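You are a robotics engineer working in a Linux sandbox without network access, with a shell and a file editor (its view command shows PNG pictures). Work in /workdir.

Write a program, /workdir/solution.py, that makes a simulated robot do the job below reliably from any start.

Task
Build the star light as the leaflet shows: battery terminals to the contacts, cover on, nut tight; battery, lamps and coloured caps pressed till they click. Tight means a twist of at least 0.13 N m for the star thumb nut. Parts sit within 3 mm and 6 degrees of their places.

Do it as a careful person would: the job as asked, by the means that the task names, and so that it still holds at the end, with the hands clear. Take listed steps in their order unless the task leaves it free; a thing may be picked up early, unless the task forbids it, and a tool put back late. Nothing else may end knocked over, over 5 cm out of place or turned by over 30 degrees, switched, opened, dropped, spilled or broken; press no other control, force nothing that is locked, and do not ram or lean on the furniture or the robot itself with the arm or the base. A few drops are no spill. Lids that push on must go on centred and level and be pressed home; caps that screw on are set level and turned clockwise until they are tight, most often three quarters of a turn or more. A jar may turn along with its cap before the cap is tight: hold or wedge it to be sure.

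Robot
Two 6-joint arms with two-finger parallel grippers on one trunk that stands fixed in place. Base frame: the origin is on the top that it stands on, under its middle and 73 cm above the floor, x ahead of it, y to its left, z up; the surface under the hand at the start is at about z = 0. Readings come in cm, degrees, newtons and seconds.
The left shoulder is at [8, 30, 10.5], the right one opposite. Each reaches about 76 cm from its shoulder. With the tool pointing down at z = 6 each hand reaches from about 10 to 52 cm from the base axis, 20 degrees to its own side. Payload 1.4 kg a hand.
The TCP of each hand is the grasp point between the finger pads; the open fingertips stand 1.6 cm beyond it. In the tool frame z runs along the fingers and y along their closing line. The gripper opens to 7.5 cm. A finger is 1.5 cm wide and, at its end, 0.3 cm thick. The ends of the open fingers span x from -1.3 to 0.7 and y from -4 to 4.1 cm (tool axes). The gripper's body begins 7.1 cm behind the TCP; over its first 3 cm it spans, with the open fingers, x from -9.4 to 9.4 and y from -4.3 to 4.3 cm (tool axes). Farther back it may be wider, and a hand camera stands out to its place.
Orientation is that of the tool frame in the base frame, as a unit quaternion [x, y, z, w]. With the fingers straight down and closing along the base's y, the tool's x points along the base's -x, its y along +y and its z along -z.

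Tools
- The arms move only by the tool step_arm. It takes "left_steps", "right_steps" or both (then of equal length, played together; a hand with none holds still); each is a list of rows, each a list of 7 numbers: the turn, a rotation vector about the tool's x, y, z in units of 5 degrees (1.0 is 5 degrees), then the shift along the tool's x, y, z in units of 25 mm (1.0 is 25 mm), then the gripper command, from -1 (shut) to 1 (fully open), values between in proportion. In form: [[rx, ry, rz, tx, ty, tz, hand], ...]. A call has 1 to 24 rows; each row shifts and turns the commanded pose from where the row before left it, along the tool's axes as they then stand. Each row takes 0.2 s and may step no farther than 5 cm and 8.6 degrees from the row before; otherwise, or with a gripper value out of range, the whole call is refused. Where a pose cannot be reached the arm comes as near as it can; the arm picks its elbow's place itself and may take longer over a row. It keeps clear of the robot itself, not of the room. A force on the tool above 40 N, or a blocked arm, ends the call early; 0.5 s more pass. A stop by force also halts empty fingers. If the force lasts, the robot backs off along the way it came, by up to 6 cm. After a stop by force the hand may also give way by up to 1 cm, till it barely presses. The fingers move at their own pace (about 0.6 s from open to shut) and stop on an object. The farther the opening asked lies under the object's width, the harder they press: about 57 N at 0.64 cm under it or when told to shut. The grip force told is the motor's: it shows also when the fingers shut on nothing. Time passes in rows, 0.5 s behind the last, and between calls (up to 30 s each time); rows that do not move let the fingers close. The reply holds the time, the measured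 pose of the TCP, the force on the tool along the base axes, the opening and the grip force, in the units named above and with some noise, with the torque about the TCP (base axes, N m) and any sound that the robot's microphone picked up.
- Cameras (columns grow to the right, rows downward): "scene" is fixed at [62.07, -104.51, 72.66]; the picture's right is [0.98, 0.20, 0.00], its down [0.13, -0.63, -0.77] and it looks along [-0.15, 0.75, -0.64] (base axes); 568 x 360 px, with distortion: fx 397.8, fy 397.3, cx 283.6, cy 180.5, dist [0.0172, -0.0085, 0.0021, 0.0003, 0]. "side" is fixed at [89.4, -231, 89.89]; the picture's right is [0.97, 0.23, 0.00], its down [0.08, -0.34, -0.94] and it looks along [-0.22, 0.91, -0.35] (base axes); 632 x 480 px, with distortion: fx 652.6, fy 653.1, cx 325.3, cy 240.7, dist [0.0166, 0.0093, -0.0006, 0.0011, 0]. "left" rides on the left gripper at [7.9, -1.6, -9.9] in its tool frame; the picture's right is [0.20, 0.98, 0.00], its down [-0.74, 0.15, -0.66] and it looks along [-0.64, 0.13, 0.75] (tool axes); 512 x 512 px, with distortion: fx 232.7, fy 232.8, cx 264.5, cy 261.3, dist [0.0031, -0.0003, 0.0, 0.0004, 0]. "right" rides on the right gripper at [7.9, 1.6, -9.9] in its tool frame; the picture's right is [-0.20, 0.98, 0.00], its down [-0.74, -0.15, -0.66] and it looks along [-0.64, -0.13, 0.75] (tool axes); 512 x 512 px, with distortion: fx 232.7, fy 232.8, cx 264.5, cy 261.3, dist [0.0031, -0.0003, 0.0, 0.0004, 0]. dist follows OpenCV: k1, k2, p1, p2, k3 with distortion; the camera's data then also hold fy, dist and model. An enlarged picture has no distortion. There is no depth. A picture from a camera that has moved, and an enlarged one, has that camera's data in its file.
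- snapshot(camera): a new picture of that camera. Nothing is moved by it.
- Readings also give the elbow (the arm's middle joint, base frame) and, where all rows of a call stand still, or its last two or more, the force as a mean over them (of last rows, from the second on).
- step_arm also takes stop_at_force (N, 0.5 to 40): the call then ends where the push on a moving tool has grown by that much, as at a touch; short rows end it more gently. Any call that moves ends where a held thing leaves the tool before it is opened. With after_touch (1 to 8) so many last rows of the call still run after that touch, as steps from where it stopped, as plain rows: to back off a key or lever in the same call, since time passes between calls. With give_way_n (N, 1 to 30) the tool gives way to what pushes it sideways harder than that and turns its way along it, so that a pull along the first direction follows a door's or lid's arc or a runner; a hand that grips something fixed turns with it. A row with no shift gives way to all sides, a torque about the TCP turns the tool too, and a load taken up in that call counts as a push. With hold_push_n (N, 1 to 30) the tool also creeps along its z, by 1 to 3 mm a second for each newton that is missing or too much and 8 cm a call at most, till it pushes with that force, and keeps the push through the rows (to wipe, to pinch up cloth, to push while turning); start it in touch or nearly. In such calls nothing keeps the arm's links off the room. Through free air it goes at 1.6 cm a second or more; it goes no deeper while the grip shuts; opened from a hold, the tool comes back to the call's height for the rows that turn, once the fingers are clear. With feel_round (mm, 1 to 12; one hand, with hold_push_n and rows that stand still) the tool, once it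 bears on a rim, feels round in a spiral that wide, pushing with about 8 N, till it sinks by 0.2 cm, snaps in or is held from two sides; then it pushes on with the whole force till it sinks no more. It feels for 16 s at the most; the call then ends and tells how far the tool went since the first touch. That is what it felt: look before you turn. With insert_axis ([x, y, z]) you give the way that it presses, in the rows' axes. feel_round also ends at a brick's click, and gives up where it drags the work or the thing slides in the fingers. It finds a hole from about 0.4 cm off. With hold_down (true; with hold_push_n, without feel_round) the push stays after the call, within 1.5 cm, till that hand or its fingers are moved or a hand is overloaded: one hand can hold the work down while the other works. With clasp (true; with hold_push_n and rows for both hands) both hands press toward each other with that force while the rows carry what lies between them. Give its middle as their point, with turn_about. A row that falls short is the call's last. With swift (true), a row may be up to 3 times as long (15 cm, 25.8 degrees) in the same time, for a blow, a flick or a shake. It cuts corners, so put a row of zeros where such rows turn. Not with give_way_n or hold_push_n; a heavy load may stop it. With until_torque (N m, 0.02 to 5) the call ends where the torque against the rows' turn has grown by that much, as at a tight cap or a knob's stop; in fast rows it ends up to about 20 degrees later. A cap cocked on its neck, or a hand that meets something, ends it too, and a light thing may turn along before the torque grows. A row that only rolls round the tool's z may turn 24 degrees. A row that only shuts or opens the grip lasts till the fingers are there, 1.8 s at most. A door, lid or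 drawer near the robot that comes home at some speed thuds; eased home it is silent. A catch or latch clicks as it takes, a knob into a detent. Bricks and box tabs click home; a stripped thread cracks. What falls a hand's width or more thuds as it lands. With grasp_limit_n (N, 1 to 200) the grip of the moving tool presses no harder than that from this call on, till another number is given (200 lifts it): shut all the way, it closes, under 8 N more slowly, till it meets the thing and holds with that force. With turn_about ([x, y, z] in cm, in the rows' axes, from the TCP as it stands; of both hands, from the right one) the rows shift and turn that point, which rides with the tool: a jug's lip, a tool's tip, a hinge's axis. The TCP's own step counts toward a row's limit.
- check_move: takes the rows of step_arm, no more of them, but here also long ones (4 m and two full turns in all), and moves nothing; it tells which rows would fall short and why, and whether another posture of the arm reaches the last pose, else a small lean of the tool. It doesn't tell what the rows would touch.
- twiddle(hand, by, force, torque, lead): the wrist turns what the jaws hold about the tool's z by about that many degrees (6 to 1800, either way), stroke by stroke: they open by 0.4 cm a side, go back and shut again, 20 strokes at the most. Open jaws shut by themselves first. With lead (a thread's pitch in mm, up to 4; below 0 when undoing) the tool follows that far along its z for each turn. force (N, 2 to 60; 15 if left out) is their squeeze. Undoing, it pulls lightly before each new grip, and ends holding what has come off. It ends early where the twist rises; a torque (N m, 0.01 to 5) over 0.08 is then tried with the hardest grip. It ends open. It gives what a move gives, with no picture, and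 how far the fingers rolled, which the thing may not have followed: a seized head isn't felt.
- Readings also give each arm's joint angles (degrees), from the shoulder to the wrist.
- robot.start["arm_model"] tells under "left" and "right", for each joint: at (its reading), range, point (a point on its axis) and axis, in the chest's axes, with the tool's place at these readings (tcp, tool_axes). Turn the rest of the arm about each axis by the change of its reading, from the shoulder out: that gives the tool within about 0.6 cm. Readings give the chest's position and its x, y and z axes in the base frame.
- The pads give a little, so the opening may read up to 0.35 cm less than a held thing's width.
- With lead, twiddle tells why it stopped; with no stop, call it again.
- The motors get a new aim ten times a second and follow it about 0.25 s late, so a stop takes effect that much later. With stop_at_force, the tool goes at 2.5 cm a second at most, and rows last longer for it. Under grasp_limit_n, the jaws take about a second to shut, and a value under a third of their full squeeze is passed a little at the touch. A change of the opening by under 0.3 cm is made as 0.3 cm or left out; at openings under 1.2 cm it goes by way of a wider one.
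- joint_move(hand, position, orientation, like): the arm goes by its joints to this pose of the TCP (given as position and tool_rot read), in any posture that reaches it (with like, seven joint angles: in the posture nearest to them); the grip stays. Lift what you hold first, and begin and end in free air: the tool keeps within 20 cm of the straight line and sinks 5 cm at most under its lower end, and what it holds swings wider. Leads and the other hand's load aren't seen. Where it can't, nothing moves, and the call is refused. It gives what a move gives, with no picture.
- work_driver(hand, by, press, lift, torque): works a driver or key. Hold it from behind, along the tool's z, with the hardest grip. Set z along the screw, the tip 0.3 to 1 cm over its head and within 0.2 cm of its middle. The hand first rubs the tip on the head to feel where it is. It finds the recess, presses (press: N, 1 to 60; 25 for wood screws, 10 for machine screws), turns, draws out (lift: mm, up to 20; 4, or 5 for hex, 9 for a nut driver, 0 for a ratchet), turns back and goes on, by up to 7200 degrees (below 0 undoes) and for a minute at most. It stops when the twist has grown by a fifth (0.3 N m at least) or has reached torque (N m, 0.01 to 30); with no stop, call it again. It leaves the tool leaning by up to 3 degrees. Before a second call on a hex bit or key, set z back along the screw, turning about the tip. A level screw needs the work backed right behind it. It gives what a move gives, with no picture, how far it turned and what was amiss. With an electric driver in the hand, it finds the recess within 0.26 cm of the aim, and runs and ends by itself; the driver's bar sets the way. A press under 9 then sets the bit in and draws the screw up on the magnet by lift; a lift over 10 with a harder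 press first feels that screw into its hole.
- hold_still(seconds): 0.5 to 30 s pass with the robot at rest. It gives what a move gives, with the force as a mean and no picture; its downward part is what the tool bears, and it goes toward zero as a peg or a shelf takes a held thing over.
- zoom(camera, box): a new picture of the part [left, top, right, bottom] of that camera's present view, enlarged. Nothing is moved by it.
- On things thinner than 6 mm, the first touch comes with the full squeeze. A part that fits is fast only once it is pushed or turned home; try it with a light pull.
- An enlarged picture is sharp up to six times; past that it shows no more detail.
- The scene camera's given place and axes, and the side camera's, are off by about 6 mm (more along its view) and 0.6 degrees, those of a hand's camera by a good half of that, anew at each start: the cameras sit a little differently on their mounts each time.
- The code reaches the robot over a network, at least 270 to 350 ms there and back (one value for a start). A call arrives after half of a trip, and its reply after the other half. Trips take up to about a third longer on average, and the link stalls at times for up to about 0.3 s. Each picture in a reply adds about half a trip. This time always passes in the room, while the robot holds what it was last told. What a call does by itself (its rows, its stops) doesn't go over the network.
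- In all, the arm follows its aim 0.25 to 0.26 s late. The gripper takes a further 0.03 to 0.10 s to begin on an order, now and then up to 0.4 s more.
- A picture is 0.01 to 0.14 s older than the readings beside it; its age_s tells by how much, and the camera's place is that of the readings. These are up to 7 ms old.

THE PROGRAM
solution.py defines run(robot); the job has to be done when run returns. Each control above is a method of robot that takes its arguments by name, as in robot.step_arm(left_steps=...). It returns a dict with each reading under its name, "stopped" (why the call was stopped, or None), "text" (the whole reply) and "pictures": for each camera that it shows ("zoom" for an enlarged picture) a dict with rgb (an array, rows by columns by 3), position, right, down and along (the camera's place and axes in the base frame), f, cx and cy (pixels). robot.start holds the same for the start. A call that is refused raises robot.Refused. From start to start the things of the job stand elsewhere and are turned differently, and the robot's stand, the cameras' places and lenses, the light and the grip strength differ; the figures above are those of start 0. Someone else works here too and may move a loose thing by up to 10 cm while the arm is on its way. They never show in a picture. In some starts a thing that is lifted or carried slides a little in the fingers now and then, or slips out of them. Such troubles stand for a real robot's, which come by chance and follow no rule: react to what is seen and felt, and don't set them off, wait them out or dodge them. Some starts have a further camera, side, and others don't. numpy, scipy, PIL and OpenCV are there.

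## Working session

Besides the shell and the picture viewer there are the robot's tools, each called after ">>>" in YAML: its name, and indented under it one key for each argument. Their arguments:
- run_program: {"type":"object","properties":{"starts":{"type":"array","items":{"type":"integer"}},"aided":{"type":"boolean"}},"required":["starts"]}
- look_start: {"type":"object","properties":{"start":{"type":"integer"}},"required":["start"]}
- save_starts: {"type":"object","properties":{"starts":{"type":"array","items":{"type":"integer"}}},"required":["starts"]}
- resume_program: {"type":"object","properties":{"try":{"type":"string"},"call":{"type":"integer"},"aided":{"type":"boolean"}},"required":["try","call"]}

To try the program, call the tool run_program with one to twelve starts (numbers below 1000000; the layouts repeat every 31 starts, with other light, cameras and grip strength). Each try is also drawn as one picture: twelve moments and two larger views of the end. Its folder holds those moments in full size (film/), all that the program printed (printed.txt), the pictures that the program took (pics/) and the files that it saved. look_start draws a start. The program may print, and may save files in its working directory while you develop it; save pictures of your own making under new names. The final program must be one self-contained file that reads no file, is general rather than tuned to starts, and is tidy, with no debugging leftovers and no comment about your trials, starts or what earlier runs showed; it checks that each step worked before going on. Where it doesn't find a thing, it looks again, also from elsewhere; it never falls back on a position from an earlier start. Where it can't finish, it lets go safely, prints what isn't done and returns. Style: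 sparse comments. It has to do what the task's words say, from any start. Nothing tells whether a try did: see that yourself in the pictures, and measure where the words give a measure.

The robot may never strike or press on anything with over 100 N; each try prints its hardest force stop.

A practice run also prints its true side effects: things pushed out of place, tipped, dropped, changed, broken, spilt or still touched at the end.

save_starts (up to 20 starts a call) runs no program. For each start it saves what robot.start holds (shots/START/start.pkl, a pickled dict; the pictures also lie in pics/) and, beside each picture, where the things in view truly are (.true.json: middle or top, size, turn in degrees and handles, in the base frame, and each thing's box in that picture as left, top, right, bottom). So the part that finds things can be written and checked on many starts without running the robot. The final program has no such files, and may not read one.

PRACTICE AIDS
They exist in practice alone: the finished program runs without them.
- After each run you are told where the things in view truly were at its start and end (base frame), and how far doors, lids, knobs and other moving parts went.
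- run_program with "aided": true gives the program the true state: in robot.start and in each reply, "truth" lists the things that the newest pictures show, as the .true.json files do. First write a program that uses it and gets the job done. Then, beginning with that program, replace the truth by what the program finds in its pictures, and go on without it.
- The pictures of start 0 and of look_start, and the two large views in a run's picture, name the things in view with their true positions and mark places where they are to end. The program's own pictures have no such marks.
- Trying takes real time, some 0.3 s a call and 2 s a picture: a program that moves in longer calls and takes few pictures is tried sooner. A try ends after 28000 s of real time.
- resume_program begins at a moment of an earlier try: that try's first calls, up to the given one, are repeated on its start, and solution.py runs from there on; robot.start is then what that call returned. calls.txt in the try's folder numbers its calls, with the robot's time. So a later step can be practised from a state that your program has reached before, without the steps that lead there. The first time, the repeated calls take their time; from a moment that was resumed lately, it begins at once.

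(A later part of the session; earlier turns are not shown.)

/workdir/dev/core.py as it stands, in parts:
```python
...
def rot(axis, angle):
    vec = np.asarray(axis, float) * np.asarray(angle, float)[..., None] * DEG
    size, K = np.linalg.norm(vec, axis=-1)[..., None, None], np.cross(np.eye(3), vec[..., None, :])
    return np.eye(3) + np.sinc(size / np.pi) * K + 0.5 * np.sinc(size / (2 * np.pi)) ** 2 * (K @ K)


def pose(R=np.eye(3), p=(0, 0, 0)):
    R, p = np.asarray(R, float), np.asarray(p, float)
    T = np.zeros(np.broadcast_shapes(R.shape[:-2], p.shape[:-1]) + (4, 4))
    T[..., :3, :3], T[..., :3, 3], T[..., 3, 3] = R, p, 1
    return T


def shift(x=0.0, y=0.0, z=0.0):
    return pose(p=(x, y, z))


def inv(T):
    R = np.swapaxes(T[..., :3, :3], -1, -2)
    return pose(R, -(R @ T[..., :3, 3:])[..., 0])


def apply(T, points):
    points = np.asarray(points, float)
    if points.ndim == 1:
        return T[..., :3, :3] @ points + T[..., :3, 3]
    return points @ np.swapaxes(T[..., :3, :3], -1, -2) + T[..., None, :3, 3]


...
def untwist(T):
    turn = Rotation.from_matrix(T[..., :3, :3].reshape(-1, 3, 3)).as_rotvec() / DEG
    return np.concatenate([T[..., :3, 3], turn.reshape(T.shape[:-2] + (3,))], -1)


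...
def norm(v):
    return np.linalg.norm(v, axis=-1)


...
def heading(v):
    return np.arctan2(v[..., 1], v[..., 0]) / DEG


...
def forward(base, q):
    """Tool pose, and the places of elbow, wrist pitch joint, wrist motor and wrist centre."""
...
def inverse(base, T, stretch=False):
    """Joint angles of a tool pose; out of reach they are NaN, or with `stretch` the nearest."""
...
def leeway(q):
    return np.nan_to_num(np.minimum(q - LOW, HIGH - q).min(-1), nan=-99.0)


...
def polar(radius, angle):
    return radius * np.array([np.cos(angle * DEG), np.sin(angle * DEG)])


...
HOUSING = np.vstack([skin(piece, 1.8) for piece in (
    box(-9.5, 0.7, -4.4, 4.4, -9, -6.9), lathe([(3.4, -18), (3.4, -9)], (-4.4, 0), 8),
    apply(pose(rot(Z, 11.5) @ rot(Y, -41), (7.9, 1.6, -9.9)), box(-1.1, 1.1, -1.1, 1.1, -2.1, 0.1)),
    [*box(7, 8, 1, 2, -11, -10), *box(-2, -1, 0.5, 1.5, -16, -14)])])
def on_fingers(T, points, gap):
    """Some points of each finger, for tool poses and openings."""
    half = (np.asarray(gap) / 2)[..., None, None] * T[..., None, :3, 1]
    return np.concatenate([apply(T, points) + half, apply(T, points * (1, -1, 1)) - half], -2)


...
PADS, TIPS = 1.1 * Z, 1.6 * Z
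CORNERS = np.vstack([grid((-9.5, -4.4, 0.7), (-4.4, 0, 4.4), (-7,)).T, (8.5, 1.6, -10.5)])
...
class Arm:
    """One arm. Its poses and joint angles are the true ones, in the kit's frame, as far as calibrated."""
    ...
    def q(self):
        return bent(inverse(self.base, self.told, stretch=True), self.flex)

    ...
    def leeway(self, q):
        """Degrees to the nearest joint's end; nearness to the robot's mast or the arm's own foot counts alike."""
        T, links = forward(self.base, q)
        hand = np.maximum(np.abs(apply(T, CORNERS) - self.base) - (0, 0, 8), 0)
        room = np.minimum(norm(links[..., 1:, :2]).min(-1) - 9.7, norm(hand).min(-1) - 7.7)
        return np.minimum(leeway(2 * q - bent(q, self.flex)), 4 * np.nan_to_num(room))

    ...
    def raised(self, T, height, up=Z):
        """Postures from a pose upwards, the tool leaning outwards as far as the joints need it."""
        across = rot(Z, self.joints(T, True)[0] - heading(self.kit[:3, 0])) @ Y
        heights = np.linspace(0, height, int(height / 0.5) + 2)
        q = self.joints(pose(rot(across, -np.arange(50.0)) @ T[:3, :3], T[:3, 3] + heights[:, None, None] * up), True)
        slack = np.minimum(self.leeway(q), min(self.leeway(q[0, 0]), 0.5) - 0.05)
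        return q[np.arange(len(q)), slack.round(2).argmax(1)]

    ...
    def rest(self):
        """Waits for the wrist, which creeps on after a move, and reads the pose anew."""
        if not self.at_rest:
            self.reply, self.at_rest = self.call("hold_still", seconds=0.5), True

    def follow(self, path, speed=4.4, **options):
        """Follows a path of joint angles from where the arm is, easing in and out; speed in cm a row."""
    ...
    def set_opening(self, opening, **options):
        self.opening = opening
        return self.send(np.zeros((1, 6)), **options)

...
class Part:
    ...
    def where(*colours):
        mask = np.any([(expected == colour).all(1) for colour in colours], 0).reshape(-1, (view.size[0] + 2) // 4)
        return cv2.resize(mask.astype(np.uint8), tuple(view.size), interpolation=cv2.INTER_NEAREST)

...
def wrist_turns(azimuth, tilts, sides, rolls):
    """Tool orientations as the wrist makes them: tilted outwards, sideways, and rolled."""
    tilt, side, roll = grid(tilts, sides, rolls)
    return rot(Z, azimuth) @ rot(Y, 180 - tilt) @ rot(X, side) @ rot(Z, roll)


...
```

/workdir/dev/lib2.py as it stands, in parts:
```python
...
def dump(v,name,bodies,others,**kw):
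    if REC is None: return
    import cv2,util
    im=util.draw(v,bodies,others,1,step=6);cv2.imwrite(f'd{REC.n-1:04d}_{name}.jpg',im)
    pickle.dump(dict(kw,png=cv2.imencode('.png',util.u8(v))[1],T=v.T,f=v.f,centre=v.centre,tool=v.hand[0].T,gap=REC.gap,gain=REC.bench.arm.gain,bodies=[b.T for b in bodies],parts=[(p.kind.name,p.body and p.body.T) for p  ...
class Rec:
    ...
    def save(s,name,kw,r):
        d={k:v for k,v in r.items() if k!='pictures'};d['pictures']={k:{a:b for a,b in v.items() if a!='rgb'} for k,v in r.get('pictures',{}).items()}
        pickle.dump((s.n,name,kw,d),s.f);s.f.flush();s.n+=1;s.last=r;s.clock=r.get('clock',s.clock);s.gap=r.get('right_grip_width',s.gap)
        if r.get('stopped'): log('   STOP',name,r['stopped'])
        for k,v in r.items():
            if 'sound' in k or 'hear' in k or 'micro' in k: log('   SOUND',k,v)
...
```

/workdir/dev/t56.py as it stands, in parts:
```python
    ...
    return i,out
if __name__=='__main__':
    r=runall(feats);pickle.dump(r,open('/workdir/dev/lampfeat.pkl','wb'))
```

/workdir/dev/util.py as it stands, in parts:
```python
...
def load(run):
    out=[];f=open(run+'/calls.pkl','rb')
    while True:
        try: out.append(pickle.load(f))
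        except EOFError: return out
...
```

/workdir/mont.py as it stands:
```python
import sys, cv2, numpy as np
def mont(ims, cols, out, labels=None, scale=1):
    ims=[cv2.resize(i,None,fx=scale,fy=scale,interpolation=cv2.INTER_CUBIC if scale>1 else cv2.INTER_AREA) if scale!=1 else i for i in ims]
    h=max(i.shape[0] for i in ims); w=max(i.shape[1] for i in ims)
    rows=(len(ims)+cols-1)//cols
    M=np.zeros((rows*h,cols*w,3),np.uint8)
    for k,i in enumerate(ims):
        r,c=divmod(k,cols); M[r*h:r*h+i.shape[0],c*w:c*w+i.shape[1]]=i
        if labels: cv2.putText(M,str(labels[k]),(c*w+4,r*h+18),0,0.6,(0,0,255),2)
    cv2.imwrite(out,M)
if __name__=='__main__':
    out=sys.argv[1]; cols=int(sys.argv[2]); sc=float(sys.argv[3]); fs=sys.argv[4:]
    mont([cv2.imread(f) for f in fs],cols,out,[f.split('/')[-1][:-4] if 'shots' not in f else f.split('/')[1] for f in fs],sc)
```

```bash
cd /workdir; ls runs/033_start15/d05[0-3]* | head -20; cd runs/033_start15; python3 ../../mont.py /workdir/m.png 3 0.8 d0505_confirm.jpg d0521_confirm.jpg $(ls pics/*right.png | sed -n '1p' >/dev/null; ls pics | grep -E "^0?5(0[0-9]|1[0-9]|2[0-9]|3[0-9])_right.png" | head -4 | sed 's/^/pics\//'); ls pics | sed -n '1,5p'; ./../../L 033_start17 | sed -n '/480 909s/,/486 /p' | head; python3 - <<'E'
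import sys; sys.path.insert(0,'/workdir/dev')
from util import *
c=load('/workdir/runs/033_start17')
for n,name,kw,r in c:
    if n in (481,482,553,554,555,556,565,566,580,581,582,587,588): print(n,name,r.get('right_position'),r.get('right_joint angles'),r.get('right_elbow'),'|',r['text'].split('\n')[0][:300], [l for l in r['text'].split('\n') if 'short' in l or 'clear' in l or 'near' in l])
E
```

```text
runs/033_start15/d0501_sight.jpg
runs/033_start15/d0501_sight.pkl
runs/033_start15/d0501_sits.jpg
runs/033_start15/d0501_sits.pkl
runs/033_start15/d0505_confirm.jpg
runs/033_start15/d0505_confirm.pkl
runs/033_start15/d0516_found.jpg
runs/033_start15/d0516_found.pkl
runs/033_start15/d0521_confirm.jpg
runs/033_start15/d0521_confirm.pkl
000_left.json
000_left.png
000_right.json
000_right.png
000_scene.json
[480 909s] confirm lamp 0.76 0.76 [-0.03 0.22 -0.08 0.78 1.8 -0.05] [-24.18 -13.36 1.69] [-0.94 0.33 -0.01]
[480 909s] plan lamp 12.0 open 3.17 width 1.57 False tool z [-0.01 -0. -1. ] y [ 0.27 -0.96 -0. ] [-0.03 -0.2 -0.1 -0. -2.13 0.17]
[481 913s] lower 2.2 [ 0.05 -0.25 4.37] [-0.21 1.3 0.13] [-0.8 -0.3 -0.2]
[482 914s] STOP step_arm stopped in row 2 (right hand): the force on the tool changed by as much as was asked (hand on the robot's body); the commanded pose now lies on the row's line, as far along as the tool got
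[482 914s] at grip [ 0.06 -0.22 4.15] [-0.46 1.13 -0.08] [ 0.4 -1.3 3.4]
[482 914s] TROUBLE the fingers did not get down to the lamp
[484 918s] CHOOSE lamp [12.23 13.46]
[488 925s] confirm lamp 0.38 0.43 [ 0.09 -0.21 0.15 -0.37 -0.18 0. ] [-31.65 14.85 1.71] [-0.94 -0.35 0.01]
[489 925s] confirm lamp 0.45 0.46 [-0.03 0.01 -0.01 0.16 -0.1 -0. ] [-31.65 14.87 1.71] [-0.94 -0.35 0.01]
[489 925s] plan lamp 13.6 open 3.97 width 2.97 False tool z [-0.08 0.49 -0.87] y [-0.99 -0.16 -0. ] [ 0.19 -0.16 -0.09 -0.41 -0. -0.29]
481 step_arm [9.73, -17.83, 7.73] [94.4, -28.3, 0.0, 137.2, 71.9, 93.5, -56.5] [6.81, -40.49, 33.79] | clock: 912.9 ["right hand out of reach, approached as far as the arm can: row 3 (row 3: the arm would meet the robot's body; short by 1.2 cm and 0.0 degrees)"]
482 step_arm [9.76, -17.82, 7.51] [94.0, -28.2, 0.0, 137.6, 71.4, 93.1, -57.2] [6.7, -40.41, 33.8] | clock: 914.4 []
553 step_arm [10.4, -17.7, 7.14] [71.4, -21.1, 0.0, 133.5, 76.0, 76.1, -79.7] [3.58, -37.11, 35.1] | clock: 1040.5 ["right hand out of reach, approached as far as the arm can: row 3 (row 3: the arm would meet the robot's body; short by 1.1 cm and 0.0 degrees)"]
554 step_arm [10.35, -17.81, 5.92] [71.4, -21.0, 0.0, 136.2, 73.0, 76.1, -79.7] [3.59, -37.08, 35.21] | clock: 1041.9 ["right hand out of reach, approached as far as the arm can: row 2 (row 2: the arm would meet the robot's body; short by 0.8 cm and 0.0 degrees)"]
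555 step_arm [10.34, -17.79, 5.9] [71.4, -21.0, 0.0, 136.3, 72.9, 76.1, -79.7] [3.59, -37.08, 35.21] | clock: 1043.0 ["right hand out of reach, approached as far as the arm can: row 1 (row 1: the arm would meet the robot's body; short by 0.5 cm and 0.0 degrees)"]
556 step_arm [10.34, -17.79, 5.9] [71.4, -21.0, 0.0, 136.3, 72.9, 76.1, -79.7] [3.59, -37.08, 35.21] | clock: 1044.2 ["right hand out of reach, approached as far as the arm can: row 1 (row 1: the arm would meet the robot's body; short by 0.6 cm and 0.0 degrees)"]
565 step_arm [10.27, -18.51, 7.35] [43.4, -17.9, 0.0, 134.9, 85.4, 57.8, -111.8] [1.51, -34.2, 35.59] | clock: 1059.3 ["right hand out of reach, approached as far as the arm can: row 2 (row 2: the arm would meet the robot's body; short by 0.8 cm and 1.0 degrees)"]
566 step_arm [10.28, -18.51, 7.3] [43.3, -17.7, 0.0, 134.9, 85.2, 57.8, -111.9] [1.62, -34.1, 35.7] | clock: 1060.4 ["right hand out of reach, approached as far as the arm can: row 1 (row 1: the arm would meet the robot's body; short by 0.4 cm and 0.0 degrees)"]
580 step_arm [10.43, -18.45, 7.38] [43.2, -18.2, 0.0, 134.7, 84.8, 57.8, -110.4] [1.51, -34.31, 35.61] | clock: 1083.4 ["right hand out of reach, approached as far as the arm can: row 2 (row 2: the arm would meet the robot's body; short by 0.7 cm and 1.0 degrees)"]
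581 step_arm [10.36, -18.54, 6.35] [43.0, -16.9, 0.0, 136.7, 82.7, 57.8, -111.2] [1.81, -33.89, 35.79] | clock: 1084.7 ["right hand out of reach, approached as far as the arm can: row 2 (row 2: the arm would meet the robot's body; short by 0.7 cm and 1.0 degrees)"]
582 step_arm [10.44, -18.45, 6.23] [43.1, -16.4, 0.0, 136.6, 82.3, 57.7, -111.3] [1.99, -33.69, 35.8] | clock: 1085.8 ["right hand out of reach, approached as far as the arm can: row 1 (row 1: the arm would meet the robot's body; short by 0.4 cm and 0.0 degrees)"]
587 step_arm [10.43, -18.45, 6.2] [43.1, -16.4, 0.0, 136.7, 82.2, 57.7, -111.3] [1.99, -33.69, 35.8] | clock: 1091.9 []
588 step_arm [11.04, -17.75, 10.35] [43.3, -33.9, 0.0, 134.0, 84.6, 57.6, -110.9] [-3.32, -38.7, 32.4] | clock: 1093.9 []
```

```bash
cd /workdir; python3 - <<'E'
import sys; sys.path.insert(0,'/workdir/dev')
from util import *
import re
base=np.array([6,-30,10.5])
for run in sorted(glob.glob('/workdir/runs/0[1-3]*_start*')):
    if not os.path.exists(run+'/calls.pkl'): continue
    last=None
    for n,name,kw,r in load(run):
        t=r.get('text','')
        if "robot's body" in t or "meet" in t and name=='step_arm':
            if last is not None and n-last<4: last=n;continue
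            last=n
            if 'right_position' not in r: continue
            T=pose(Rotation.from_quat(r['right_tool_rot']).as_matrix(),r['right_position']);q=inverse(base,T,True);L=forward(base,q)[1]
            C=apply(T,CORNERS);d=norm(np.maximum(np.abs(C-base)-(0,0,8),0))
            print(run[14:],n,T[:3,3],q.round(0),'corner',d.argmin(),d.min().round(1),C[d.argmin()],'links',norm((L-base)[1:,:2]),L[1:,2],'mast',norm(L[1:,:2]).min().round(1),re.findall(r'the arm would [^;]*',t)[:1])
E
```

```text
021_start9 154 [17.49 -8.58  4.82] [ 86. -10. 138.  48. 140.  93.] corner 6 18.0 [ 11.22 -12.72   8.33] links [20.49 26.5  21.01] [26.28 19.29 18.9 ] mast 8.8 ["the arm would meet the robot's body"]
021_start9 168 [17.51 -9.07  4.7 ] [ 85. -10. 138.  49. 140.  93.] corner 6 17.7 [ 11.23 -13.13   8.3 ] links [20.47 26.33 20.84] [26.18 19.06 18.79] mast 8.9 ["the arm would meet the robot's body"]
021_start9 182 [17.57 -8.76  4.78] [ 85.  -9. 137.  49. 140.  92.] corner 6 18.0 [ 11.32 -12.83   8.41] links [20.82 26.69 21.2 ] [26.26 19.15 18.87] mast 8.8 ["the arm would meet the robot's body"]
021_start9 292 [17.52 -8.74  4.72] [ 86. -11. 138.  47. 140.  91.] corner 6 17.8 [ 11.31 -12.97   8.24] links [20.17 26.27 20.79] [26.12 19.2  18.74] mast 8.8 ["the arm would meet the robot's body"]
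021_start9 316 [17.51 -8.79  4.09] [ 85. -11. 140.  45. 139.  91.] corner 6 17.7 [ 11.31 -13.07   7.57] links [19.77 26.   20.53] [25.52 18.72 18.16] mast 9.1 ["the arm would meet the robot's body"]
021_start9 320 [17.55 -8.9   3.44] [ 85.  -9. 140.  44. 139.  91.] corner 6 17.8 [ 11.37 -13.07   7.07] links [20.31 26.34 20.86] [24.95 17.98 17.57] mast 9.0 ["the arm would meet the robot's body"]
021_start9 338 [17.52 -8.76  4.69] [ 85. -11. 138.  47. 139.  90.] corner 6 17.8 [ 11.36 -13.     8.29] links [20.2  26.32 20.84] [26.16 19.27 18.79] mast 8.9 ["the arm would meet the robot's body"]
021_start9 361 [17.43 -8.73  4.53] [ 85. -12. 140.  46. 139.  90.] corner 6 17.7 [ 11.3  -13.07   8.06] links [19.73 26.01 20.54] [26.   19.25 18.64] mast 9.0 ["the arm would meet the robot's body"]
021_start9 384 [17.54 -8.77  4.51] [ 85. -11. 139.  46. 139.  90.] corner 6 17.8 [ 11.41 -13.06   8.1 ] links [19.94 26.17 20.7 ] [26.01 19.21 18.65] mast 9.1 ["the arm would meet the robot's body"]
021_start9 409 [17.51 -8.63  4.64] [ 85. -10. 138.  47. 139.  90.] corner 6 17.9 [ 11.36 -12.88   8.24] links [20.24 26.39 20.92] [26.15 19.28 18.78] mast 9.0 ["the arm would meet the robot's body"]
022_start17 36 [  4.87 -14.46   6.32] [ 76. -20. 136.  66.  86.  62.] corner 6 11.2 [  5.75 -18.77  13.36] links [17.71 22.95 17.45] [29.98 22.39 22.59] mast 14.0 ["the arm would meet the robot's body"]
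022_start17 290 [ 10.1  -18.43   7.41] [  47.  -21.  136.   83.   59. -108.] corner 8 9.0 [ 12.41 -23.73  13.36] links [17.17 20.17 14.93] [30.53 21.81 23.47] mast 24.9 ["the arm would meet the robot's body"]
022_start17 405 [  9.54 -18.76   7.71] [ 36. -28. 140.  76.  79.  64.] corner 6 7.6 [  8.41 -22.8   14.87] links [14.6  18.99 13.55] [30.17 22.06 22.84] mast 27.9 ["the arm would meet the robot's body"]
022_start17 468 [  9.36 -17.98   7.7 ] [ 80. -31. 137.  80. 108. 109.] corner 3 7.9 [  8.93 -22.71  15.77] links [13.7  18.34 12.88] [32.21 24.24 24.85] mast 15.1 ["the arm would meet the robot's body"]
022_start17 483 [  9.86 -18.56   7.69] [ 39. -31. 140.  75.  82.  68.] corner 6 7.8 [  8.2  -22.53  14.78] links [13.7  18.61 13.13] [30.76 22.96 23.38] mast 27.0 ["the arm would meet the robot's body"]
022_start17 498 [  9.34 -18.64   8.16] [107. -37. 141.  72. 102. -45.] corner 8 6.4 [  6.65 -23.68  14.18] links [11.35 17.37 11.89] [31.35 24.37 23.97] mast 13.4 ["the arm would meet the robot's body"]
022_start6 42 [  9.77 -15.67   7.7 ] [118. -52. 152.  59. 117. -41.] corner 8 7.3 [  7.13 -22.78  11.07] links [ 6.26 14.09  8.97] [28.39 23.51 21.5 ] mast 17.6 ["the arm would meet the robot's body"]
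033_start17 481 [  9.73 -17.83   7.73] [ 94. -28. 137.  72.  93. -57.] corner 8 8.2 [  7.79 -21.95  14.67] links [14.6 20.  14.5] [31.48 24.01 24.08] mast 11.0 ["the arm would meet the robot's body"]
033_start17 553 [ 10.4  -17.7    7.14] [ 71. -21. 133.  76.  76. -80.] corner 8 9.8 [ 10.81 -21.43  14.54] links [17.44 21.8  16.36] [31.34 23.21 24.02] mast 16.0 ["the arm would meet the robot's body"]
033_start17 565 [ 10.27 -18.51   7.35] [  43.  -18.  135.   85.   58. -112.] corner 5 9.2 [  9.57 -21.47  16.21] links [18.49 20.75 15.67] [29.84 20.9  23.  ] mast 25.9 ["the arm would meet the robot's body"]
033_start17 580 [ 10.43 -18.45   7.38] [  43.  -18.  135.   85.   58. -110.] corner 8 9.3 [ 12.89 -23.8   13.22] links [18.36 20.78 15.66] [29.97 21.07 23.08] mast 26.0 ["the arm would meet the robot's body"]
```

View /workdir/runs/033_start17/film.png

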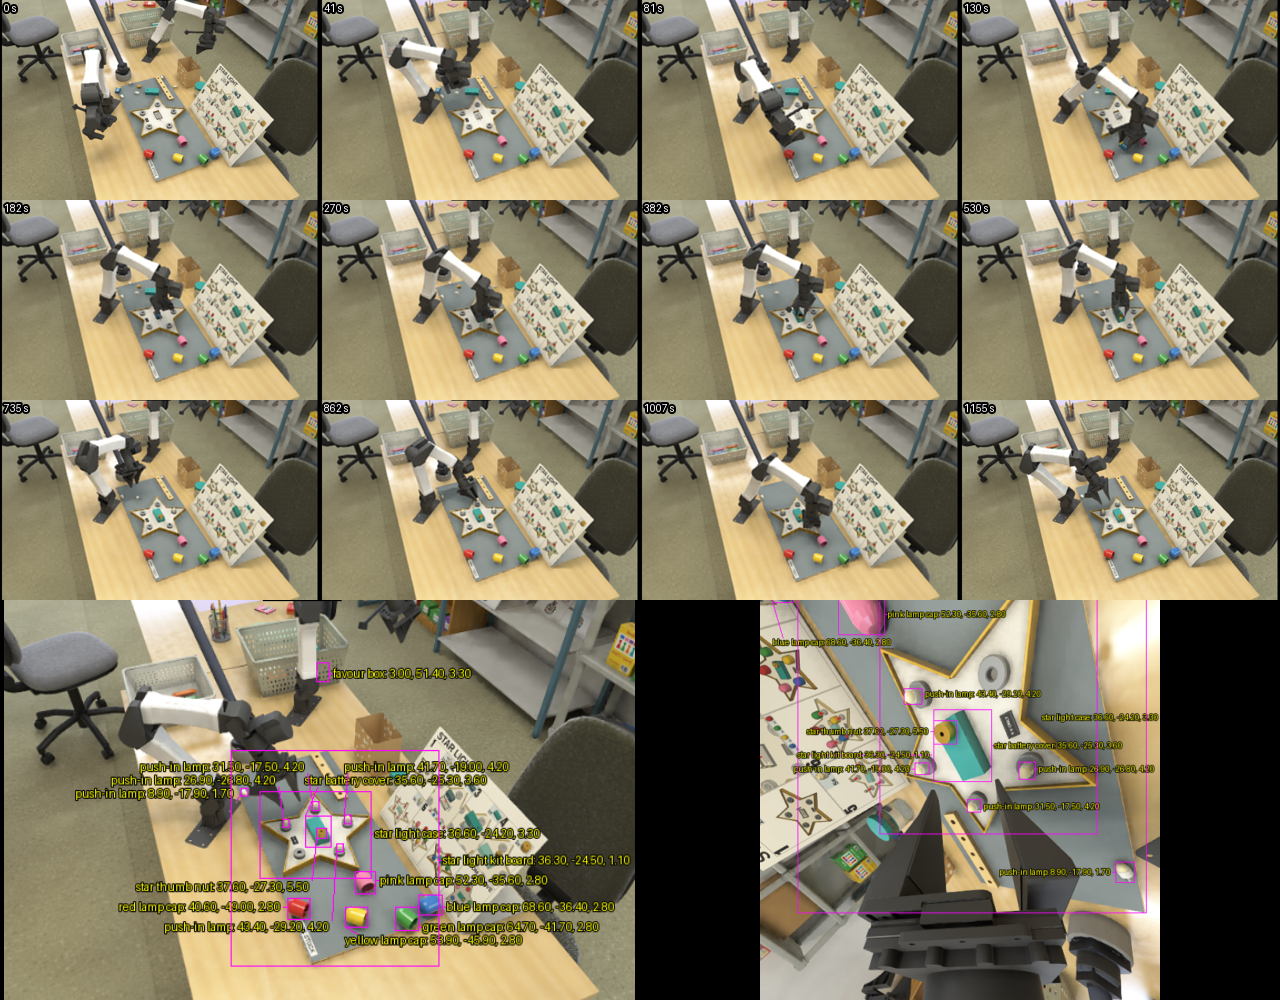

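```bash
cd /workdir; cat > solution.py <<'E'
import sys; sys.path.insert(0,'/workdir/dev')
from exp import *
import pickle
def run(robot):
    arm=Arm(robot,'right');base=arm.base
    arm.follow(arm.raised(arm.T,10));arm.follow(np.linspace(arm.q,(30,0,100,80,90,0),30));arm.opening=3;arm.set_opening(3);arm.rest()
    T0=arm.told;rng=np.random.default_rng(int(abs(robot.start['right_position'][0])*1000));out=[]
    def rows(path):
        P=forward(base,path)[0];P=np.vstack([T0[None],P]);s=untwist(inv(P[:-1])@P[1:])
        return [[*map(float,np.r_[x[3:]/5,x[:3]/2.5]),-.2] for x in s]
    n=0
    while n<700:
        if rng.random()<.65: p=base[:2]+polar(rng.uniform(8,19),rng.uniform(0,110))
        else: p=polar(rng.uniform(6,19),rng.uniform(-100,60))
        R=rot(Z,heading(p-base[:2])+rng.uniform(-20,20))@rot(Y,180-rng.uniform(-40,35))@rot(X,rng.uniform(-45,45))@rot(Z,rng.uniform(-115,115))
        T=pose(R,(*p,rng.uniform(2,11)));q=inverse(base,T)
        if leeway(q)<2 or not -12<arm.leeway(q[None])[0]: continue
        Tq,L=forward(base,q);C=apply(T,CORNERS);d=norm(np.maximum(np.abs(C-base)-(0,0,8),0)).min()
        if min(d-7.7,norm(L[1:,:2]).min()-9.7,norm(C[:,:2]).min()-5)>4.5: continue
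        via=q.copy();via[0]=min(q[0],50);via[1]+=15;via[2]-=35;via[3]=np.clip(q[3]+20,-80,80)
        path=np.vstack([np.linspace(arm.q,via,3)[1:],np.linspace(via,q,4)[1:]])
        try: r=robot.check_move(right_steps=rows(path))
        except robot.Refused as e: print(e);continue
        out.append((q,r['text']));n+=1
        if n<8: print(q,r['text'][:700],[k for k in r])
    pickle.dump(out,open('probe.pkl','wb'))
E
```

```text
(no output)
```

>>> run_program:
  starts: [17,6]

```text
start 17: the program ran to its end; ended at 293 s after 704 calls; force stops 0; side effects: none; picture: runs/034_start17/film.png
truly, at the start (base frame, cm): star battery cover middle [23.8, -7.8, 2.1], turned -162.0 degrees; block battery middle [4.2, -14.1, 1.8], turned -78.0 degrees; star thumb nut middle [14.4, -6.3, 1.6], turned -164.0 degrees; push-in lamp middle [23.5, 7.5, 1.7], turned 52.0 degrees; red lamp cap middle [40.6, -49.1, 2.8], turned -91.0 degrees; push-in lamp middle [34.3, 3.0, 0.8], turned -65.0 degrees; green lamp cap middle [64.7, -41.7, 2.8], turned -113.0 degrees; push-in lamp middle [8.1, -5.6, 1.7], turned -104.0 degrees; yellow lamp cap middle [53.9, -45.9, 2.8], turned -89.0 degrees; push-in lamp middle [15.5, -11.9, 1.7], turned -74.0 degrees; blue lamp cap middle [68.6, -36.4, 2.8], turned -40.0 degrees; push-in lamp middle [8.9, -17.9, 1.7], turned 60.0 degrees; pink lamp cap middle [52.3, -35.6, 2.8], turned -135.0 degrees; kraft party bag middle [39.2, 12.4, 5.9]; favour jar lid middle [50.6, 1.1, 8.1], turned 135.0 degrees; favour jar middle [50.6, 1.1, 4.3], turned 135.0 degrees
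truly, at the end (base frame, cm): star battery cover middle [23.8, -7.8, 2.1], turned -162.0 degrees; block battery middle [4.2, -14.1, 1.8], turned -78.0 degrees; star thumb nut middle [14.4, -6.3, 1.6], turned -164.0 degrees; push-in lamp middle [23.5, 7.5, 1.7], turned 52.0 degrees; red lamp cap middle [40.6, -49.1, 2.8], turned -91.0 degrees; push-in lamp middle [34.3, 3.0, 0.8], turned -65.0 degrees; green lamp cap middle [64.7, -41.7, 2.8], turned -113.0 degrees; push-in lamp middle [8.1, -5.6, 1.7], turned -104.0 degrees; yellow lamp cap middle [53.9, -45.9, 2.8], turned -89.0 degrees; push-in lamp middle [15.5, -11.9, 1.7], turned -74.0 degrees; blue lamp cap middle [68.6, -36.4, 2.8], turned -40.0 degrees; push-in lamp middle [8.9, -17.9, 1.7], turned 60.0 degrees; pink lamp cap middle [52.3, -35.6, 2.8], turned -135.0 degrees; star light case middle [36.5, -24.3, 3.3], turned -45.0 degrees; star light kit board middle [36.3, -24.5, 1.1], turned -45.0 degrees; kraft party bag middle [39.2, 12.4, 5.9]
[ 24.87 -25.63 148.84  58.24  50.41 -99.84] every row is in reach ['stopped', 'text', 'every row is in reach', 'pictures']
[-23.45 -38.92 147.93  64.25  84.58  72.31] every row is in reach ['stopped', 'text', 'every row is in reach', 'pictures']
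[116.61 -24.54 131.29  49.04 108.62  29.53] right hand would fall short: row 5 (row 5: the arm would meet the robot's body; short by 2.5 cm and 6.0 degrees; another posture of the arm reaches the last pose) ['stopped', 'text', 'right hand would fall short', 'pictures']
[ 67.3    8.25 114.05  70.17  45.22 -34.96] every row is in reach ['stopped', 'text', 'every row is in reach', 'pictures']
[ 76.4   16.49 122.77  79.77  90.04 -24.94] right hand would fall short: row 5 (row 5: the arm would meet the robot's body; short by 0.7 cm and 1.0 degrees; no clear posture reaches the last pose from here) ['stopped', 'text', 'right hand would fall short', 'pictures']
[ 78.41 -10.27 133.87  80.03  95.7   43.98] right hand would fall short: row 5 (row 5: the arm would meet the robot's body; short by 3.1 cm and 6.0 degrees; no clear posture reaches the last pose from here) ['stopped', 'text', 'right hand would fall short', 'pictures']
[ 77.47 -14.06 136.43  65.27 102.86  10.78] right hand would fall short: row 5 (row 5: the arm would meet the robot's body; short by 0.6 cm and 1.0 degrees; no clear posture reaches the last pose from here; it does with the tool turned by [-6.0, -14.0, 1.0] degrees about the base axes) ['stopped', 'text', 'right hand would fall short', 'pictures']

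start 6: the program ran to its end; ended at 261 s after 704 calls; force stops 0; side effects: desk bag is still touched; picture: runs/034_start6/film.png
truly, at the start (base frame, cm): star battery cover middle [24.1, 7.0, 2.1], turned 116.0 degrees; block battery middle [13.3, -12.0, 1.4], turned 151.0 degrees; star thumb nut middle [25.0, -3.0, 1.6], turned 138.0 degrees; push-in lamp middle [12.6, -4.5, 1.7], turned -59.0 degrees; red lamp cap middle [63.3, -57.8, 1.9], turned 15.0 degrees; push-in lamp middle [25.0, 17.4, 0.8], turned -35.0 degrees; green lamp cap middle [71.2, -31.6, 2.8], turned -125.0 degrees; push-in lamp middle [20.7, -14.1, 1.7], turned -81.0 degrees; yellow lamp cap middle [65.6, -39.8, 2.8], turned 65.0 degrees; push-in lamp middle [31.3, 3.7, 1.7], turned -32.0 degrees; blue lamp cap middle [47.2, -41.3, 2.8], turned 32.0 degrees; push-in lamp middle [41.4, 11.5, 0.8], turned -175.0 degrees; pink lamp cap middle [61.3, -31.2, 2.8], turned -70.0 degrees; kraft party bag middle [45.6, 22.7, 6.2]; star light case middle [43.6, -17.2, 3.3], turned -45.0 degrees; star light kit board middle [43.3, -17.5, 1.1], turned -45.0 degrees
truly, at the end (base frame, cm): star battery cover middle [24.1, 7.0, 2.1], turned 116.0 degrees; block battery middle [13.3, -12.0, 1.4], turned 151.0 degrees; star thumb nut middle [25.0, -3.0, 1.6], turned 138.0 degrees; push-in lamp middle [12.6, -4.5, 1.7], turned -59.0 degrees; red lamp cap middle [63.3, -57.8, 1.9], turned 15.0 degrees; push-in lamp middle [25.0, 17.4, 0.8], turned -35.0 degrees; green lamp cap middle [71.2, -31.6, 2.8], turned -125.0 degrees; push-in lamp middle [20.7, -14.1, 1.7], turned -81.0 degrees; yellow lamp cap middle [65.6, -39.8, 2.8], turned 65.0 degrees; push-in lamp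 middle [31.3, 3.7, 1.7], turned -32.0 degrees; blue lamp cap middle [47.2, -41.3, 2.8], turned 32.0 degrees; push-in lamp middle [41.4, 11.5, 0.8], turned -175.0 degrees; pink lamp cap middle [61.3, -31.2, 2.8], turned -70.0 degrees; kraft party bag middle [45.1, 22.1, 5.9]; star light case middle [43.6, -17.2, 3.3], turned -45.0 degrees; star light kit board middle [43.3, -17.5, 1.1], turned -45.0 degrees
[ 58.63 -19.06 127.16  73.72  84.92  92.61] every row is in reach ['stopped', 'text', 'every row is in reach', 'pictures']
[ -2.53 -35.98 148.1   56.4   92.35  73.82] every row is in reach ['stopped', 'text', 'every row is in reach', 'pictures']
[109.91 -15.56 142.01  57.59 100.64 -59.19] every row is in reach ['stopped', 'text', 'every row is in reach', 'pictures']
[ 56.77  -2.24 128.56  74.9   55.33  -2.03] every row is in reach ['stopped', 'text', 'every row is in reach', 'pictures']
[ 57.5  -10.59 147.51  53.11 130.9   25.58] right hand would fall short: row 5 (row 5: the arm would meet the robot's body; short by 3.9 cm and 2.0 degrees; no clear posture reaches the last pose from here; it does with the tool turned by [-12.0, 0.0, -8.0] degrees about the base axes) ['stopped', 'text', 'right hand would fall short', 'pictures']
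[-30.06  -0.48 139.29  80.18  67.69  32.36] every row is in reach ['stopped', 'text', 'every row is in reach', 'pictures']
[ 90.39  23.64  93.6   50.7   82.6  -60.16] every row is in reach ['stopped', 'text', 'every row is in reach', 'pictures']
```

```bash
cd /workdir/dev; cat > t63.py <<'E'
from util import *
import re
base=np.array([6,-30,10.5]);D=[]
for s in (17,6):
    for q,t in pickle.load(open(f'/workdir/runs/034_start{s}/probe.pkl','rb')):
        m=re.findall(r'row (\d): ([^;]*); short by ([\d.]+)',t)
        D.append((q,float(m[-1][2]) if m and m[-1][0]=='5' else 0,m[-1][1] if m else '',s,len(m)))
Q=np.array([d[0] for d in D]);S=np.array([d[1] for d in D]);why=np.array([d[2] for d in D]);NM=np.array([d[4] for d in D])
T,L=forward(base,Q)
if __name__=='__main__':
    print({w:(why==w).sum() for w in set(why)},np.bincount(NM))
    C=apply(T,CORNERS);foot=norm(np.maximum(np.abs(C-base)-(0,0,8),0)).min(1)-7.7;mast=norm(L[:,1:,:2]).min(1)-9.7
    Hm=norm(apply(T,HOUSING)[...,:2]).min(1)
    import matplotlib;matplotlib.use('Agg');import matplotlib.pyplot as P
    f,a=P.subplots(2,2,figsize=(13,10));a=a.ravel();c=np.where(S>0,'r','g')
    k=(mast>4)&(Hm>10);a[0].scatter(foot[k],Q[k,5],c=c[k],s=8+8*S[k]);a[1].scatter(foot[k],C[k][np.arange(k.sum()),norm(np.maximum(np.abs(C[k]-base)-(0,0,8),0)).argmin(1),2],c=c[k],s=8+8*S[k])
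    k=foot>5;a[2].scatter(mast[k],Hm[k],c=c[k],s=8+8*S[k]);a[3].scatter(T[:,0,3],T[:,1,3],c=c,s=8)
    P.savefig('/workdir/m.png')
E
python3 t63.py
```

```text
{np.str_(''): np.int64(930), np.str_("the arm would meet the robot's body"): np.int64(470)} [930 470]Traceback (most recent call last):
  File "/workdir/dev/t63.py", line 14, in <module>
    import matplotlib;matplotlib.use('Agg');import matplotlib.pyplot as P
    ^^^^^^^^^^^^^^^^^
ModuleNotFoundError: No module named 'matplotlib'
```

```bash
cd /workdir/dev; sed -i '/^if __name__/,$d' t63.py; cat > t64.py <<'E'
from t63 import *
from scipy.optimize import minimize
y=S>0
def seg(P,a,b):
    t=np.clip(((P-a)@(b-a))/((b-a)@(b-a)),0,1);return norm(P-a-t[...,None]*(b-a))
def report(name,d,k):
    o=np.sort(d[k]);e=[((d[k]<t)!=y[k]).sum() for t in o];t=o[np.argmin(e)]
    print(f'{name:28s} n {k.sum()} bad {y[k].sum()} thr {t:.2f} err {min(e)}  max bad {np.sort(d[k&y])[-5:]} min good {np.sort(d[k&~y])[:5]}')
H=apply(T,HOUSING);F=on_fingers(T,np.vstack([ROOT,BLADE]),np.full(len(T),3.));C=apply(T,CORNERS)
A=np.concatenate([H,F],1)
mastd=np.minimum(norm(A[...,:2]).min(1),norm(L[:,1:,:2]).min(1)-4);footd=norm(A[...,:2]-base[:2]).min(1)
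k=mastd>9
report('corners old',norm(np.maximum(np.abs(C-base)-(0,0,8),0)).min(1),k)
for top in (8,10,12,14,16,18,22):
    report(f'housing top {top}',seg(H,base*(1,1,0),np.r_[base[:2],top]).min(1),k)
    report(f'all top {top}',seg(A,base*(1,1,0),np.r_[base[:2],top]).min(1),k)
k=footd>13
report('links',norm(L[:,1:,:2]).min(1),k);report('hand',norm(A[...,:2]).min(1),k);report('both',mastd,k)
E
python3 t64.py
```

```text
corners old                  n 738 bad 196 thr 7.04 err 123  max bad [10.09 10.71 10.77 10.92 12.05] min good [4.72 4.84 4.84 4.87 4.95]
housing top 8                n 738 bad 196 thr 7.44 err 103  max bad [12.15 12.3  12.51 12.62 12.72] min good [4.1  4.85 4.91 5.1  5.9 ]
all top 8                    n 738 bad 196 thr 7.34 err 108  max bad [ 9.49  9.55  9.57  9.8  10.06] min good [4.1  4.85 4.91 5.1  5.63]
housing top 10               n 738 bad 196 thr 6.50 err 100  max bad [11.07 11.19 11.54 11.6  12.09] min good [3.62 3.97 4.14 4.33 5.45]
all top 10                   n 738 bad 196 thr 6.41 err 101  max bad [ 9.03  9.06  9.28  9.55 10.  ] min good [3.62 3.97 4.14 4.33 5.33]
housing top 12               n 738 bad 196 thr 6.20 err 96  max bad [10.53 10.67 10.78 10.87 11.4 ] min good [2.7  3.38 3.59 3.97 4.87]
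all top 12                   n 738 bad 196 thr 6.04 err 96  max bad [ 8.92  9.03  9.16  9.55 10.  ] min good [2.7  3.38 3.59 3.97 4.87]
housing top 14               n 738 bad 196 thr 5.55 err 104  max bad [10.03 10.48 10.7  10.87 10.88] min good [1.58 3.18 3.43 3.85 3.97]
all top 14                   n 738 bad 196 thr 5.62 err 99  max bad [8.75 8.92 9.16 9.55 9.83] min good [1.58 3.18 3.43 3.85 3.97]
housing top 16               n 738 bad 196 thr 5.69 err 116  max bad [10.03 10.48 10.7  10.71 10.87] min good [1.42 3.18 3.43 3.56 3.65]
all top 16                   n 738 bad 196 thr 5.62 err 114  max bad [8.75 8.92 9.16 9.55 9.58] min good [1.42 3.18 3.43 3.56 3.65]
housing top 18               n 738 bad 196 thr 5.75 err 125  max bad [10.03 10.48 10.7  10.71 10.87] min good [1.42 2.62 3.18 3.21 3.4 ]
all top 18                   n 738 bad 196 thr 5.56 err 123  max bad [8.75 8.92 9.16 9.55 9.58] min good [1.42 2.62 3.18 3.21 3.4 ]
housing top 22               n 738 bad 196 thr 5.75 err 134  max bad [10.03 10.48 10.7  10.71 10.87] min good [1.42 2.55 3.16 3.18 3.22]
all top 22                   n 738 bad 196 thr 5.62 err 134  max bad [8.75 8.92 9.16 9.55 9.58] min good [1.42 2.55 3.16 3.18 3.22]
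links                        n 341 bad 73 thr 8.52 err 61  max bad [14.63 14.66 15.11 15.38 16.43] min good [6.73 6.73 6.79 6.8  6.88]
hand                         n 341 bad 73 thr 1.92 err 39  max bad [4.2  4.39 4.41 5.07 7.9 ] min good [0.23 0.41 0.46 0.8  0.93]
both                         n 341 bad 73 thr 1.92 err 39  max bad [4.2  4.39 4.41 5.07 6.62] min good [0.23 0.41 0.46 0.8  0.93]
```

```bash
cd /workdir/dev; cat > t65.py <<'E'
from t63 import *
from scipy.optimize import minimize
y=S>0
def seg(P,a,b):
    d=b-a;t=np.clip(((P-a)*d).sum(-1)/((d*d).sum(-1)+1e-9),0,1);return norm(P-a-t[...,None]*d)
def bx(P,c,h):
    d=np.abs(P-c)-np.abs(h);return norm(np.maximum(d,0))+np.minimum(d.max(-1),0)
A=rot(Z,Q[:,0])
def pts(x): return np.array([[x[0],s*x[1],x[2]] for s in(1,-1)]+[[x[3],s*x[4],x[5]] for s in(1,-1)]+[[x[6],s*x[7],x[8]] for s in(1,-1)]+[x[9:12],x[12:15]]+[[x[15],s*x[16],x[17]] for s in (1,-1)]+[[0,s*1.8,1.4] for s in (1,-1)])
def parts(x):
    p=pts(x);p=np.vstack([p,(p[0]+p[1])/2,(p[2]+p[3])/2,(p[0]+p[2])/2,(p[1]+p[3])/2,(p[0]+p[4])/2,(p[1]+p[5])/2,(p[6]+p[7])/2]);P=apply(T,p);Pl=(P-base)@A
    sh=bx(Pl,x[18:21],x[21:24])-x[24]
    ft=bx(P-base,np.r_[x[25],0,-10.5],x[26:29])-x[29]
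    el=((L[:,0]-base)[:,None]@A);ua=seg(Pl,np.array([2.,0,0]),el)-x[30]
    ma=np.minimum(seg(P,0*Z,9*Z),seg(P,9*Z,np.array([-10,0,45.])))
    lk=np.stack([L[:,1],L[:,2],L[:,3],(L[:,3]+apply(T,np.array([-4.4,0,-7])))/2,apply(T,np.array([-4.4,0,-8]))],1)
    ml=np.minimum(seg(lk,0*Z,9*Z),seg(lk,9*Z,np.array([-10,0,45.])))-x[32:37]
    return sh,ft,ua,ma-x[31],ml,bx(P,0*Z,np.r_[0,0,x[37]])-x[38]
def model(x): return np.min([a.min(1) for a in parts(x)],0)
x0=np.r_[-9.5,4.4,-7, .7,4.4,-7, -9.5,4.4,-10, 8.5,1.6,-10.5, 2,1,-15, -5,3,-3.4, 1,0,0,2,2,2,3, 0,3,9,2,1, 3.5, 3.5, 7,7,7,7,7,3,5]
def loss(x,s): return np.logaddexp(0,np.where(y,1,-1)*model(x)/s).sum()+((x-x0)**2).sum()/2/3**2
x=x0
for s in (1,.5,.3):
    x=minimize(loss,x,args=(s,),method='L-BFGS-B',options=dict(maxiter=60)).x;d=model(x);print(s,((d<0)!=y).sum(),np.sort(d[y])[-8:],np.sort(d[~y])[:8])
print(pts(x),x[18:25],x[25:30],x[30:]);w=np.argmin([a.min(1) for a in parts(x)],0);print(np.bincount(w[y]));print([np.bincount(a.argmin(1)[y&(w==i)]) for i,a in enumerate(parts(x))])
np.save('/tmp/x.npy',x)
E
time python3 t65.py
```

```text
1 141 [1.48 1.5  1.74 1.75 1.92 1.95 2.17 2.69] [-3.   -2.66 -2.59 -2.57 -2.26 -2.25 -2.01 -1.97]
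0.5 131 [1.37 1.38 1.6  1.61 1.71 1.74 1.95 2.82] [-2.74 -2.6  -2.53 -2.44 -2.2  -2.1  -2.04 -1.88]
0.3 128 [1.38 1.48 1.53 1.62 1.94 2.16 2.19 2.88] [-2.59 -2.48 -2.38 -2.27 -2.05 -2.04 -2.03 -1.92]
[[ -7.34   2.08  -5.66]
 [ -7.34  -2.08  -5.66]
 [ -0.8    2.41  -8.9 ]
 [ -0.8   -2.41  -8.9 ]
 [-11.14   2.35 -11.38]
 [-11.14  -2.35 -11.38]
 [  7.68   1.82 -10.98]
 [  0.25   2.57 -14.8 ]
 [ -3.71   1.53  -0.61]
 [ -3.71  -1.53  -0.61]
 [  0.     1.8    1.4 ]
 [  0.    -1.8    1.4 ]] [1.26 0.53 0.77 2.2  0.34 0.67 5.17] [ 0.73  3.86 11.3   6.78 -0.44] [5.69 4.1  5.33 7.54 6.51 6.77 7.45 2.55 5.32]
[112 126  35  56  42  12]
[array([ 1,  0,  7, 26,  0,  0, 55,  4,  0,  0,  1,  2,  0,  0,  4,  5,  1,  0,  6]), array([ 2,  0,  0,  0,  0,  0,  2,  0,  8,  6, 45, 60,  0,  0,  1,  1,  1]), array([ 0,  0,  0,  0,  0,  0, 34,  1]), array([ 2,  4,  0,  0,  5,  6, 18,  1,  2,  3,  0,  1,  1,  1,  0,  0,  3,  1,  8]), array([ 0, 26,  0,  0, 16]), array([0, 0, 0, 0, 0, 0, 0, 0, 2, 1, 7, 1, 0, 0, 0, 0, 1])]
real	3m8.838s
user	2m40.333s
sys	0m24.942s
```

```bash
cd /workdir; cat > solution.py <<'E'
import sys; sys.path.insert(0,'/workdir/dev')
from exp import *
import pickle,re
def run(robot):
    arm=Arm(robot,'right');base=arm.base
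    arm.follow(arm.raised(arm.T,10));arm.follow(np.linspace(arm.q,(30,0,100,80,90,0),30));arm.set_opening(0);arm.rest()
    T0=arm.told;out=[]
    def rows(P):
        P=np.vstack([T0[None],P]);s=untwist(inv(P[:-1])@P[1:])
        return [[*map(float,np.r_[x[3:]/5,x[:3]/2.5]),-1.] for x in s]
    for x in np.arange(2,15.1,1):
      line=[]
      for y in np.arange(-26,-14.9,1):
        p=np.array([x,y]);low=99
        R=wrist_turns(heading(p-base[:2]),(-15,-25,-35),(0,15,-15),(0,50,-50,100,-100))
        T=pose(R,np.r_[p,1.]-R@TIPS);q=inverse(base,T);q2=inverse(base,shift(z=7)@T)
        cam=norm(apply(T,np.array([8.5,1.6,-10.5]))[:,:2]-base[:2]);ok=(leeway(q)>1)&(leeway(q2)>1)
        for k in [k for k in np.argsort(-np.minimum(cam,13)+np.abs(q[:,5])/200) if ok[k]][:3]:
            via=q2[k].copy();via[0]=min(via[0],50);via[1]+=12;via[2]-=25
            P=np.vstack([forward(base,np.vstack([np.linspace(arm.q,via,3)[1:],np.linspace(via,q2[k],3)[1:]]))[0],[shift(z=h)@T[k] for h in (6,5,4,3,2,1,0)]])
            t=robot.check_move(right_steps=rows(P))['text'];m=re.findall(r'row (\d+): ([^;]*); short by ([\d.]+)',t)
            h=12-int(m[0][0])+float(m[0][2]) if m else 0
            out.append((x,y,q[k],t));low=min(low,h)
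            if h==0: break
        line.append(low)
      print(x,np.array(line).round(1))
    pickle.dump(out,open('probe.pkl','wb'))
E
```

```text
(no output)
```

>>> run_program:
  starts: [17]

```text
start 17: the program ran to its end; ended at 122 s after 285 calls; force stops 0; side effects: none; picture: runs/035_start17/film.png
truly, at the start (base frame, cm): star battery cover middle [23.8, -7.8, 2.1], turned -162.0 degrees; block battery middle [4.2, -14.1, 1.8], turned -78.0 degrees; star thumb nut middle [14.4, -6.3, 1.6], turned -164.0 degrees; push-in lamp middle [23.5, 7.5, 1.7], turned 52.0 degrees; red lamp cap middle [40.6, -49.1, 2.8], turned -91.0 degrees; push-in lamp middle [34.3, 3.0, 0.8], turned -65.0 degrees; green lamp cap middle [64.7, -41.7, 2.8], turned -113.0 degrees; push-in lamp middle [8.1, -5.6, 1.7], turned -104.0 degrees; yellow lamp cap middle [53.9, -45.9, 2.8], turned -89.0 degrees; push-in lamp middle [15.5, -11.9, 1.7], turned -74.0 degrees; blue lamp cap middle [68.6, -36.4, 2.8], turned -40.0 degrees; push-in lamp middle [8.9, -17.9, 1.7], turned 60.0 degrees; pink lamp cap middle [52.3, -35.6, 2.8], turned -135.0 degrees; kraft party bag middle [39.2, 12.4, 5.9]; favour jar lid middle [50.6, 1.1, 8.1], turned 135.0 degrees; favour jar middle [50.6, 1.1, 4.3], turned 135.0 degrees
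truly, at the end (base frame, cm): star battery cover middle [23.8, -7.8, 2.1], turned -162.0 degrees; block battery middle [4.2, -14.1, 1.8], turned -78.0 degrees; star thumb nut middle [14.4, -6.3, 1.6], turned -164.0 degrees; push-in lamp middle [23.5, 7.5, 1.7], turned 52.0 degrees; red lamp cap middle [40.6, -49.1, 2.8], turned -91.0 degrees; push-in lamp middle [34.3, 3.0, 0.8], turned -65.0 degrees; green lamp cap middle [64.7, -41.7, 2.8], turned -113.0 degrees; push-in lamp middle [8.1, -5.6, 1.7], turned -104.0 degrees; yellow lamp cap middle [53.9, -45.9, 2.8], turned -89.0 degrees; push-in lamp middle [15.5, -11.9, 1.7], turned -74.0 degrees; blue lamp cap middle [68.6, -36.4, 2.8], turned -40.0 degrees; push-in lamp middle [8.9, -17.9, 1.7], turned 60.0 degrees; pink lamp cap middle [52.3, -35.6, 2.8], turned -135.0 degrees; star light case middle [36.5, -24.3, 3.3], turned -45.0 degrees; star light kit board middle [36.3, -24.5, 1.1], turned -45.0 degrees; kraft party bag middle [39.2, 12.4, 5.9]
2.0 [13.   7.8  6.1  6.2  6.1  5.9  0.   0.   0.   0.   0.   0. ]
3.0 [13.1 10.2  6.4  6.2  6.2  6.1  6.   0.   0.   0.   0.   0. ]
4.0 [99.  12.3  7.9  6.2  6.2  6.1  6.1  6.   0.   0.   0.   0. ]
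5.0 [99.  12.1  9.3  6.2  6.2  6.1  6.1  6.1  0.   0.   0.   0. ]
6.0 [99.  11.8  9.3  6.3  6.3  6.1  6.1  6.1  0.   0.   0.   0. ]
7.0 [99.  11.5  9.1  6.2  6.2  6.1  6.1  6.1  0.   0.   0.   0. ]
8.0 [99.  10.9  8.1  6.2  6.2  6.1  6.1  6.   0.   0.   0.   0. ]
9.0 [11.1  9.4  6.4  6.3  6.3  6.1  6.   0.   0.   0.   0.   0. ]
10.0 [10.6  8.1  6.1  6.1  6.   5.9  4.8  0.   0.   0.   0.   0. ]
11.0 [8.4 0.  2.5 1.8 0.  0.  0.  0.  0.  0.  0.  0. ]
12.0 [0 0 0 0 0 0 0 0 0 0 0 0]
13.0 [0 0 0 0 0 0 0 0 0 0 0 0]
14.0 [0 0 0 0 0 0 0 0 0 0 0 0]
15.0 [0 0 0 0 0 0 0 0 0 0 0 0]
```

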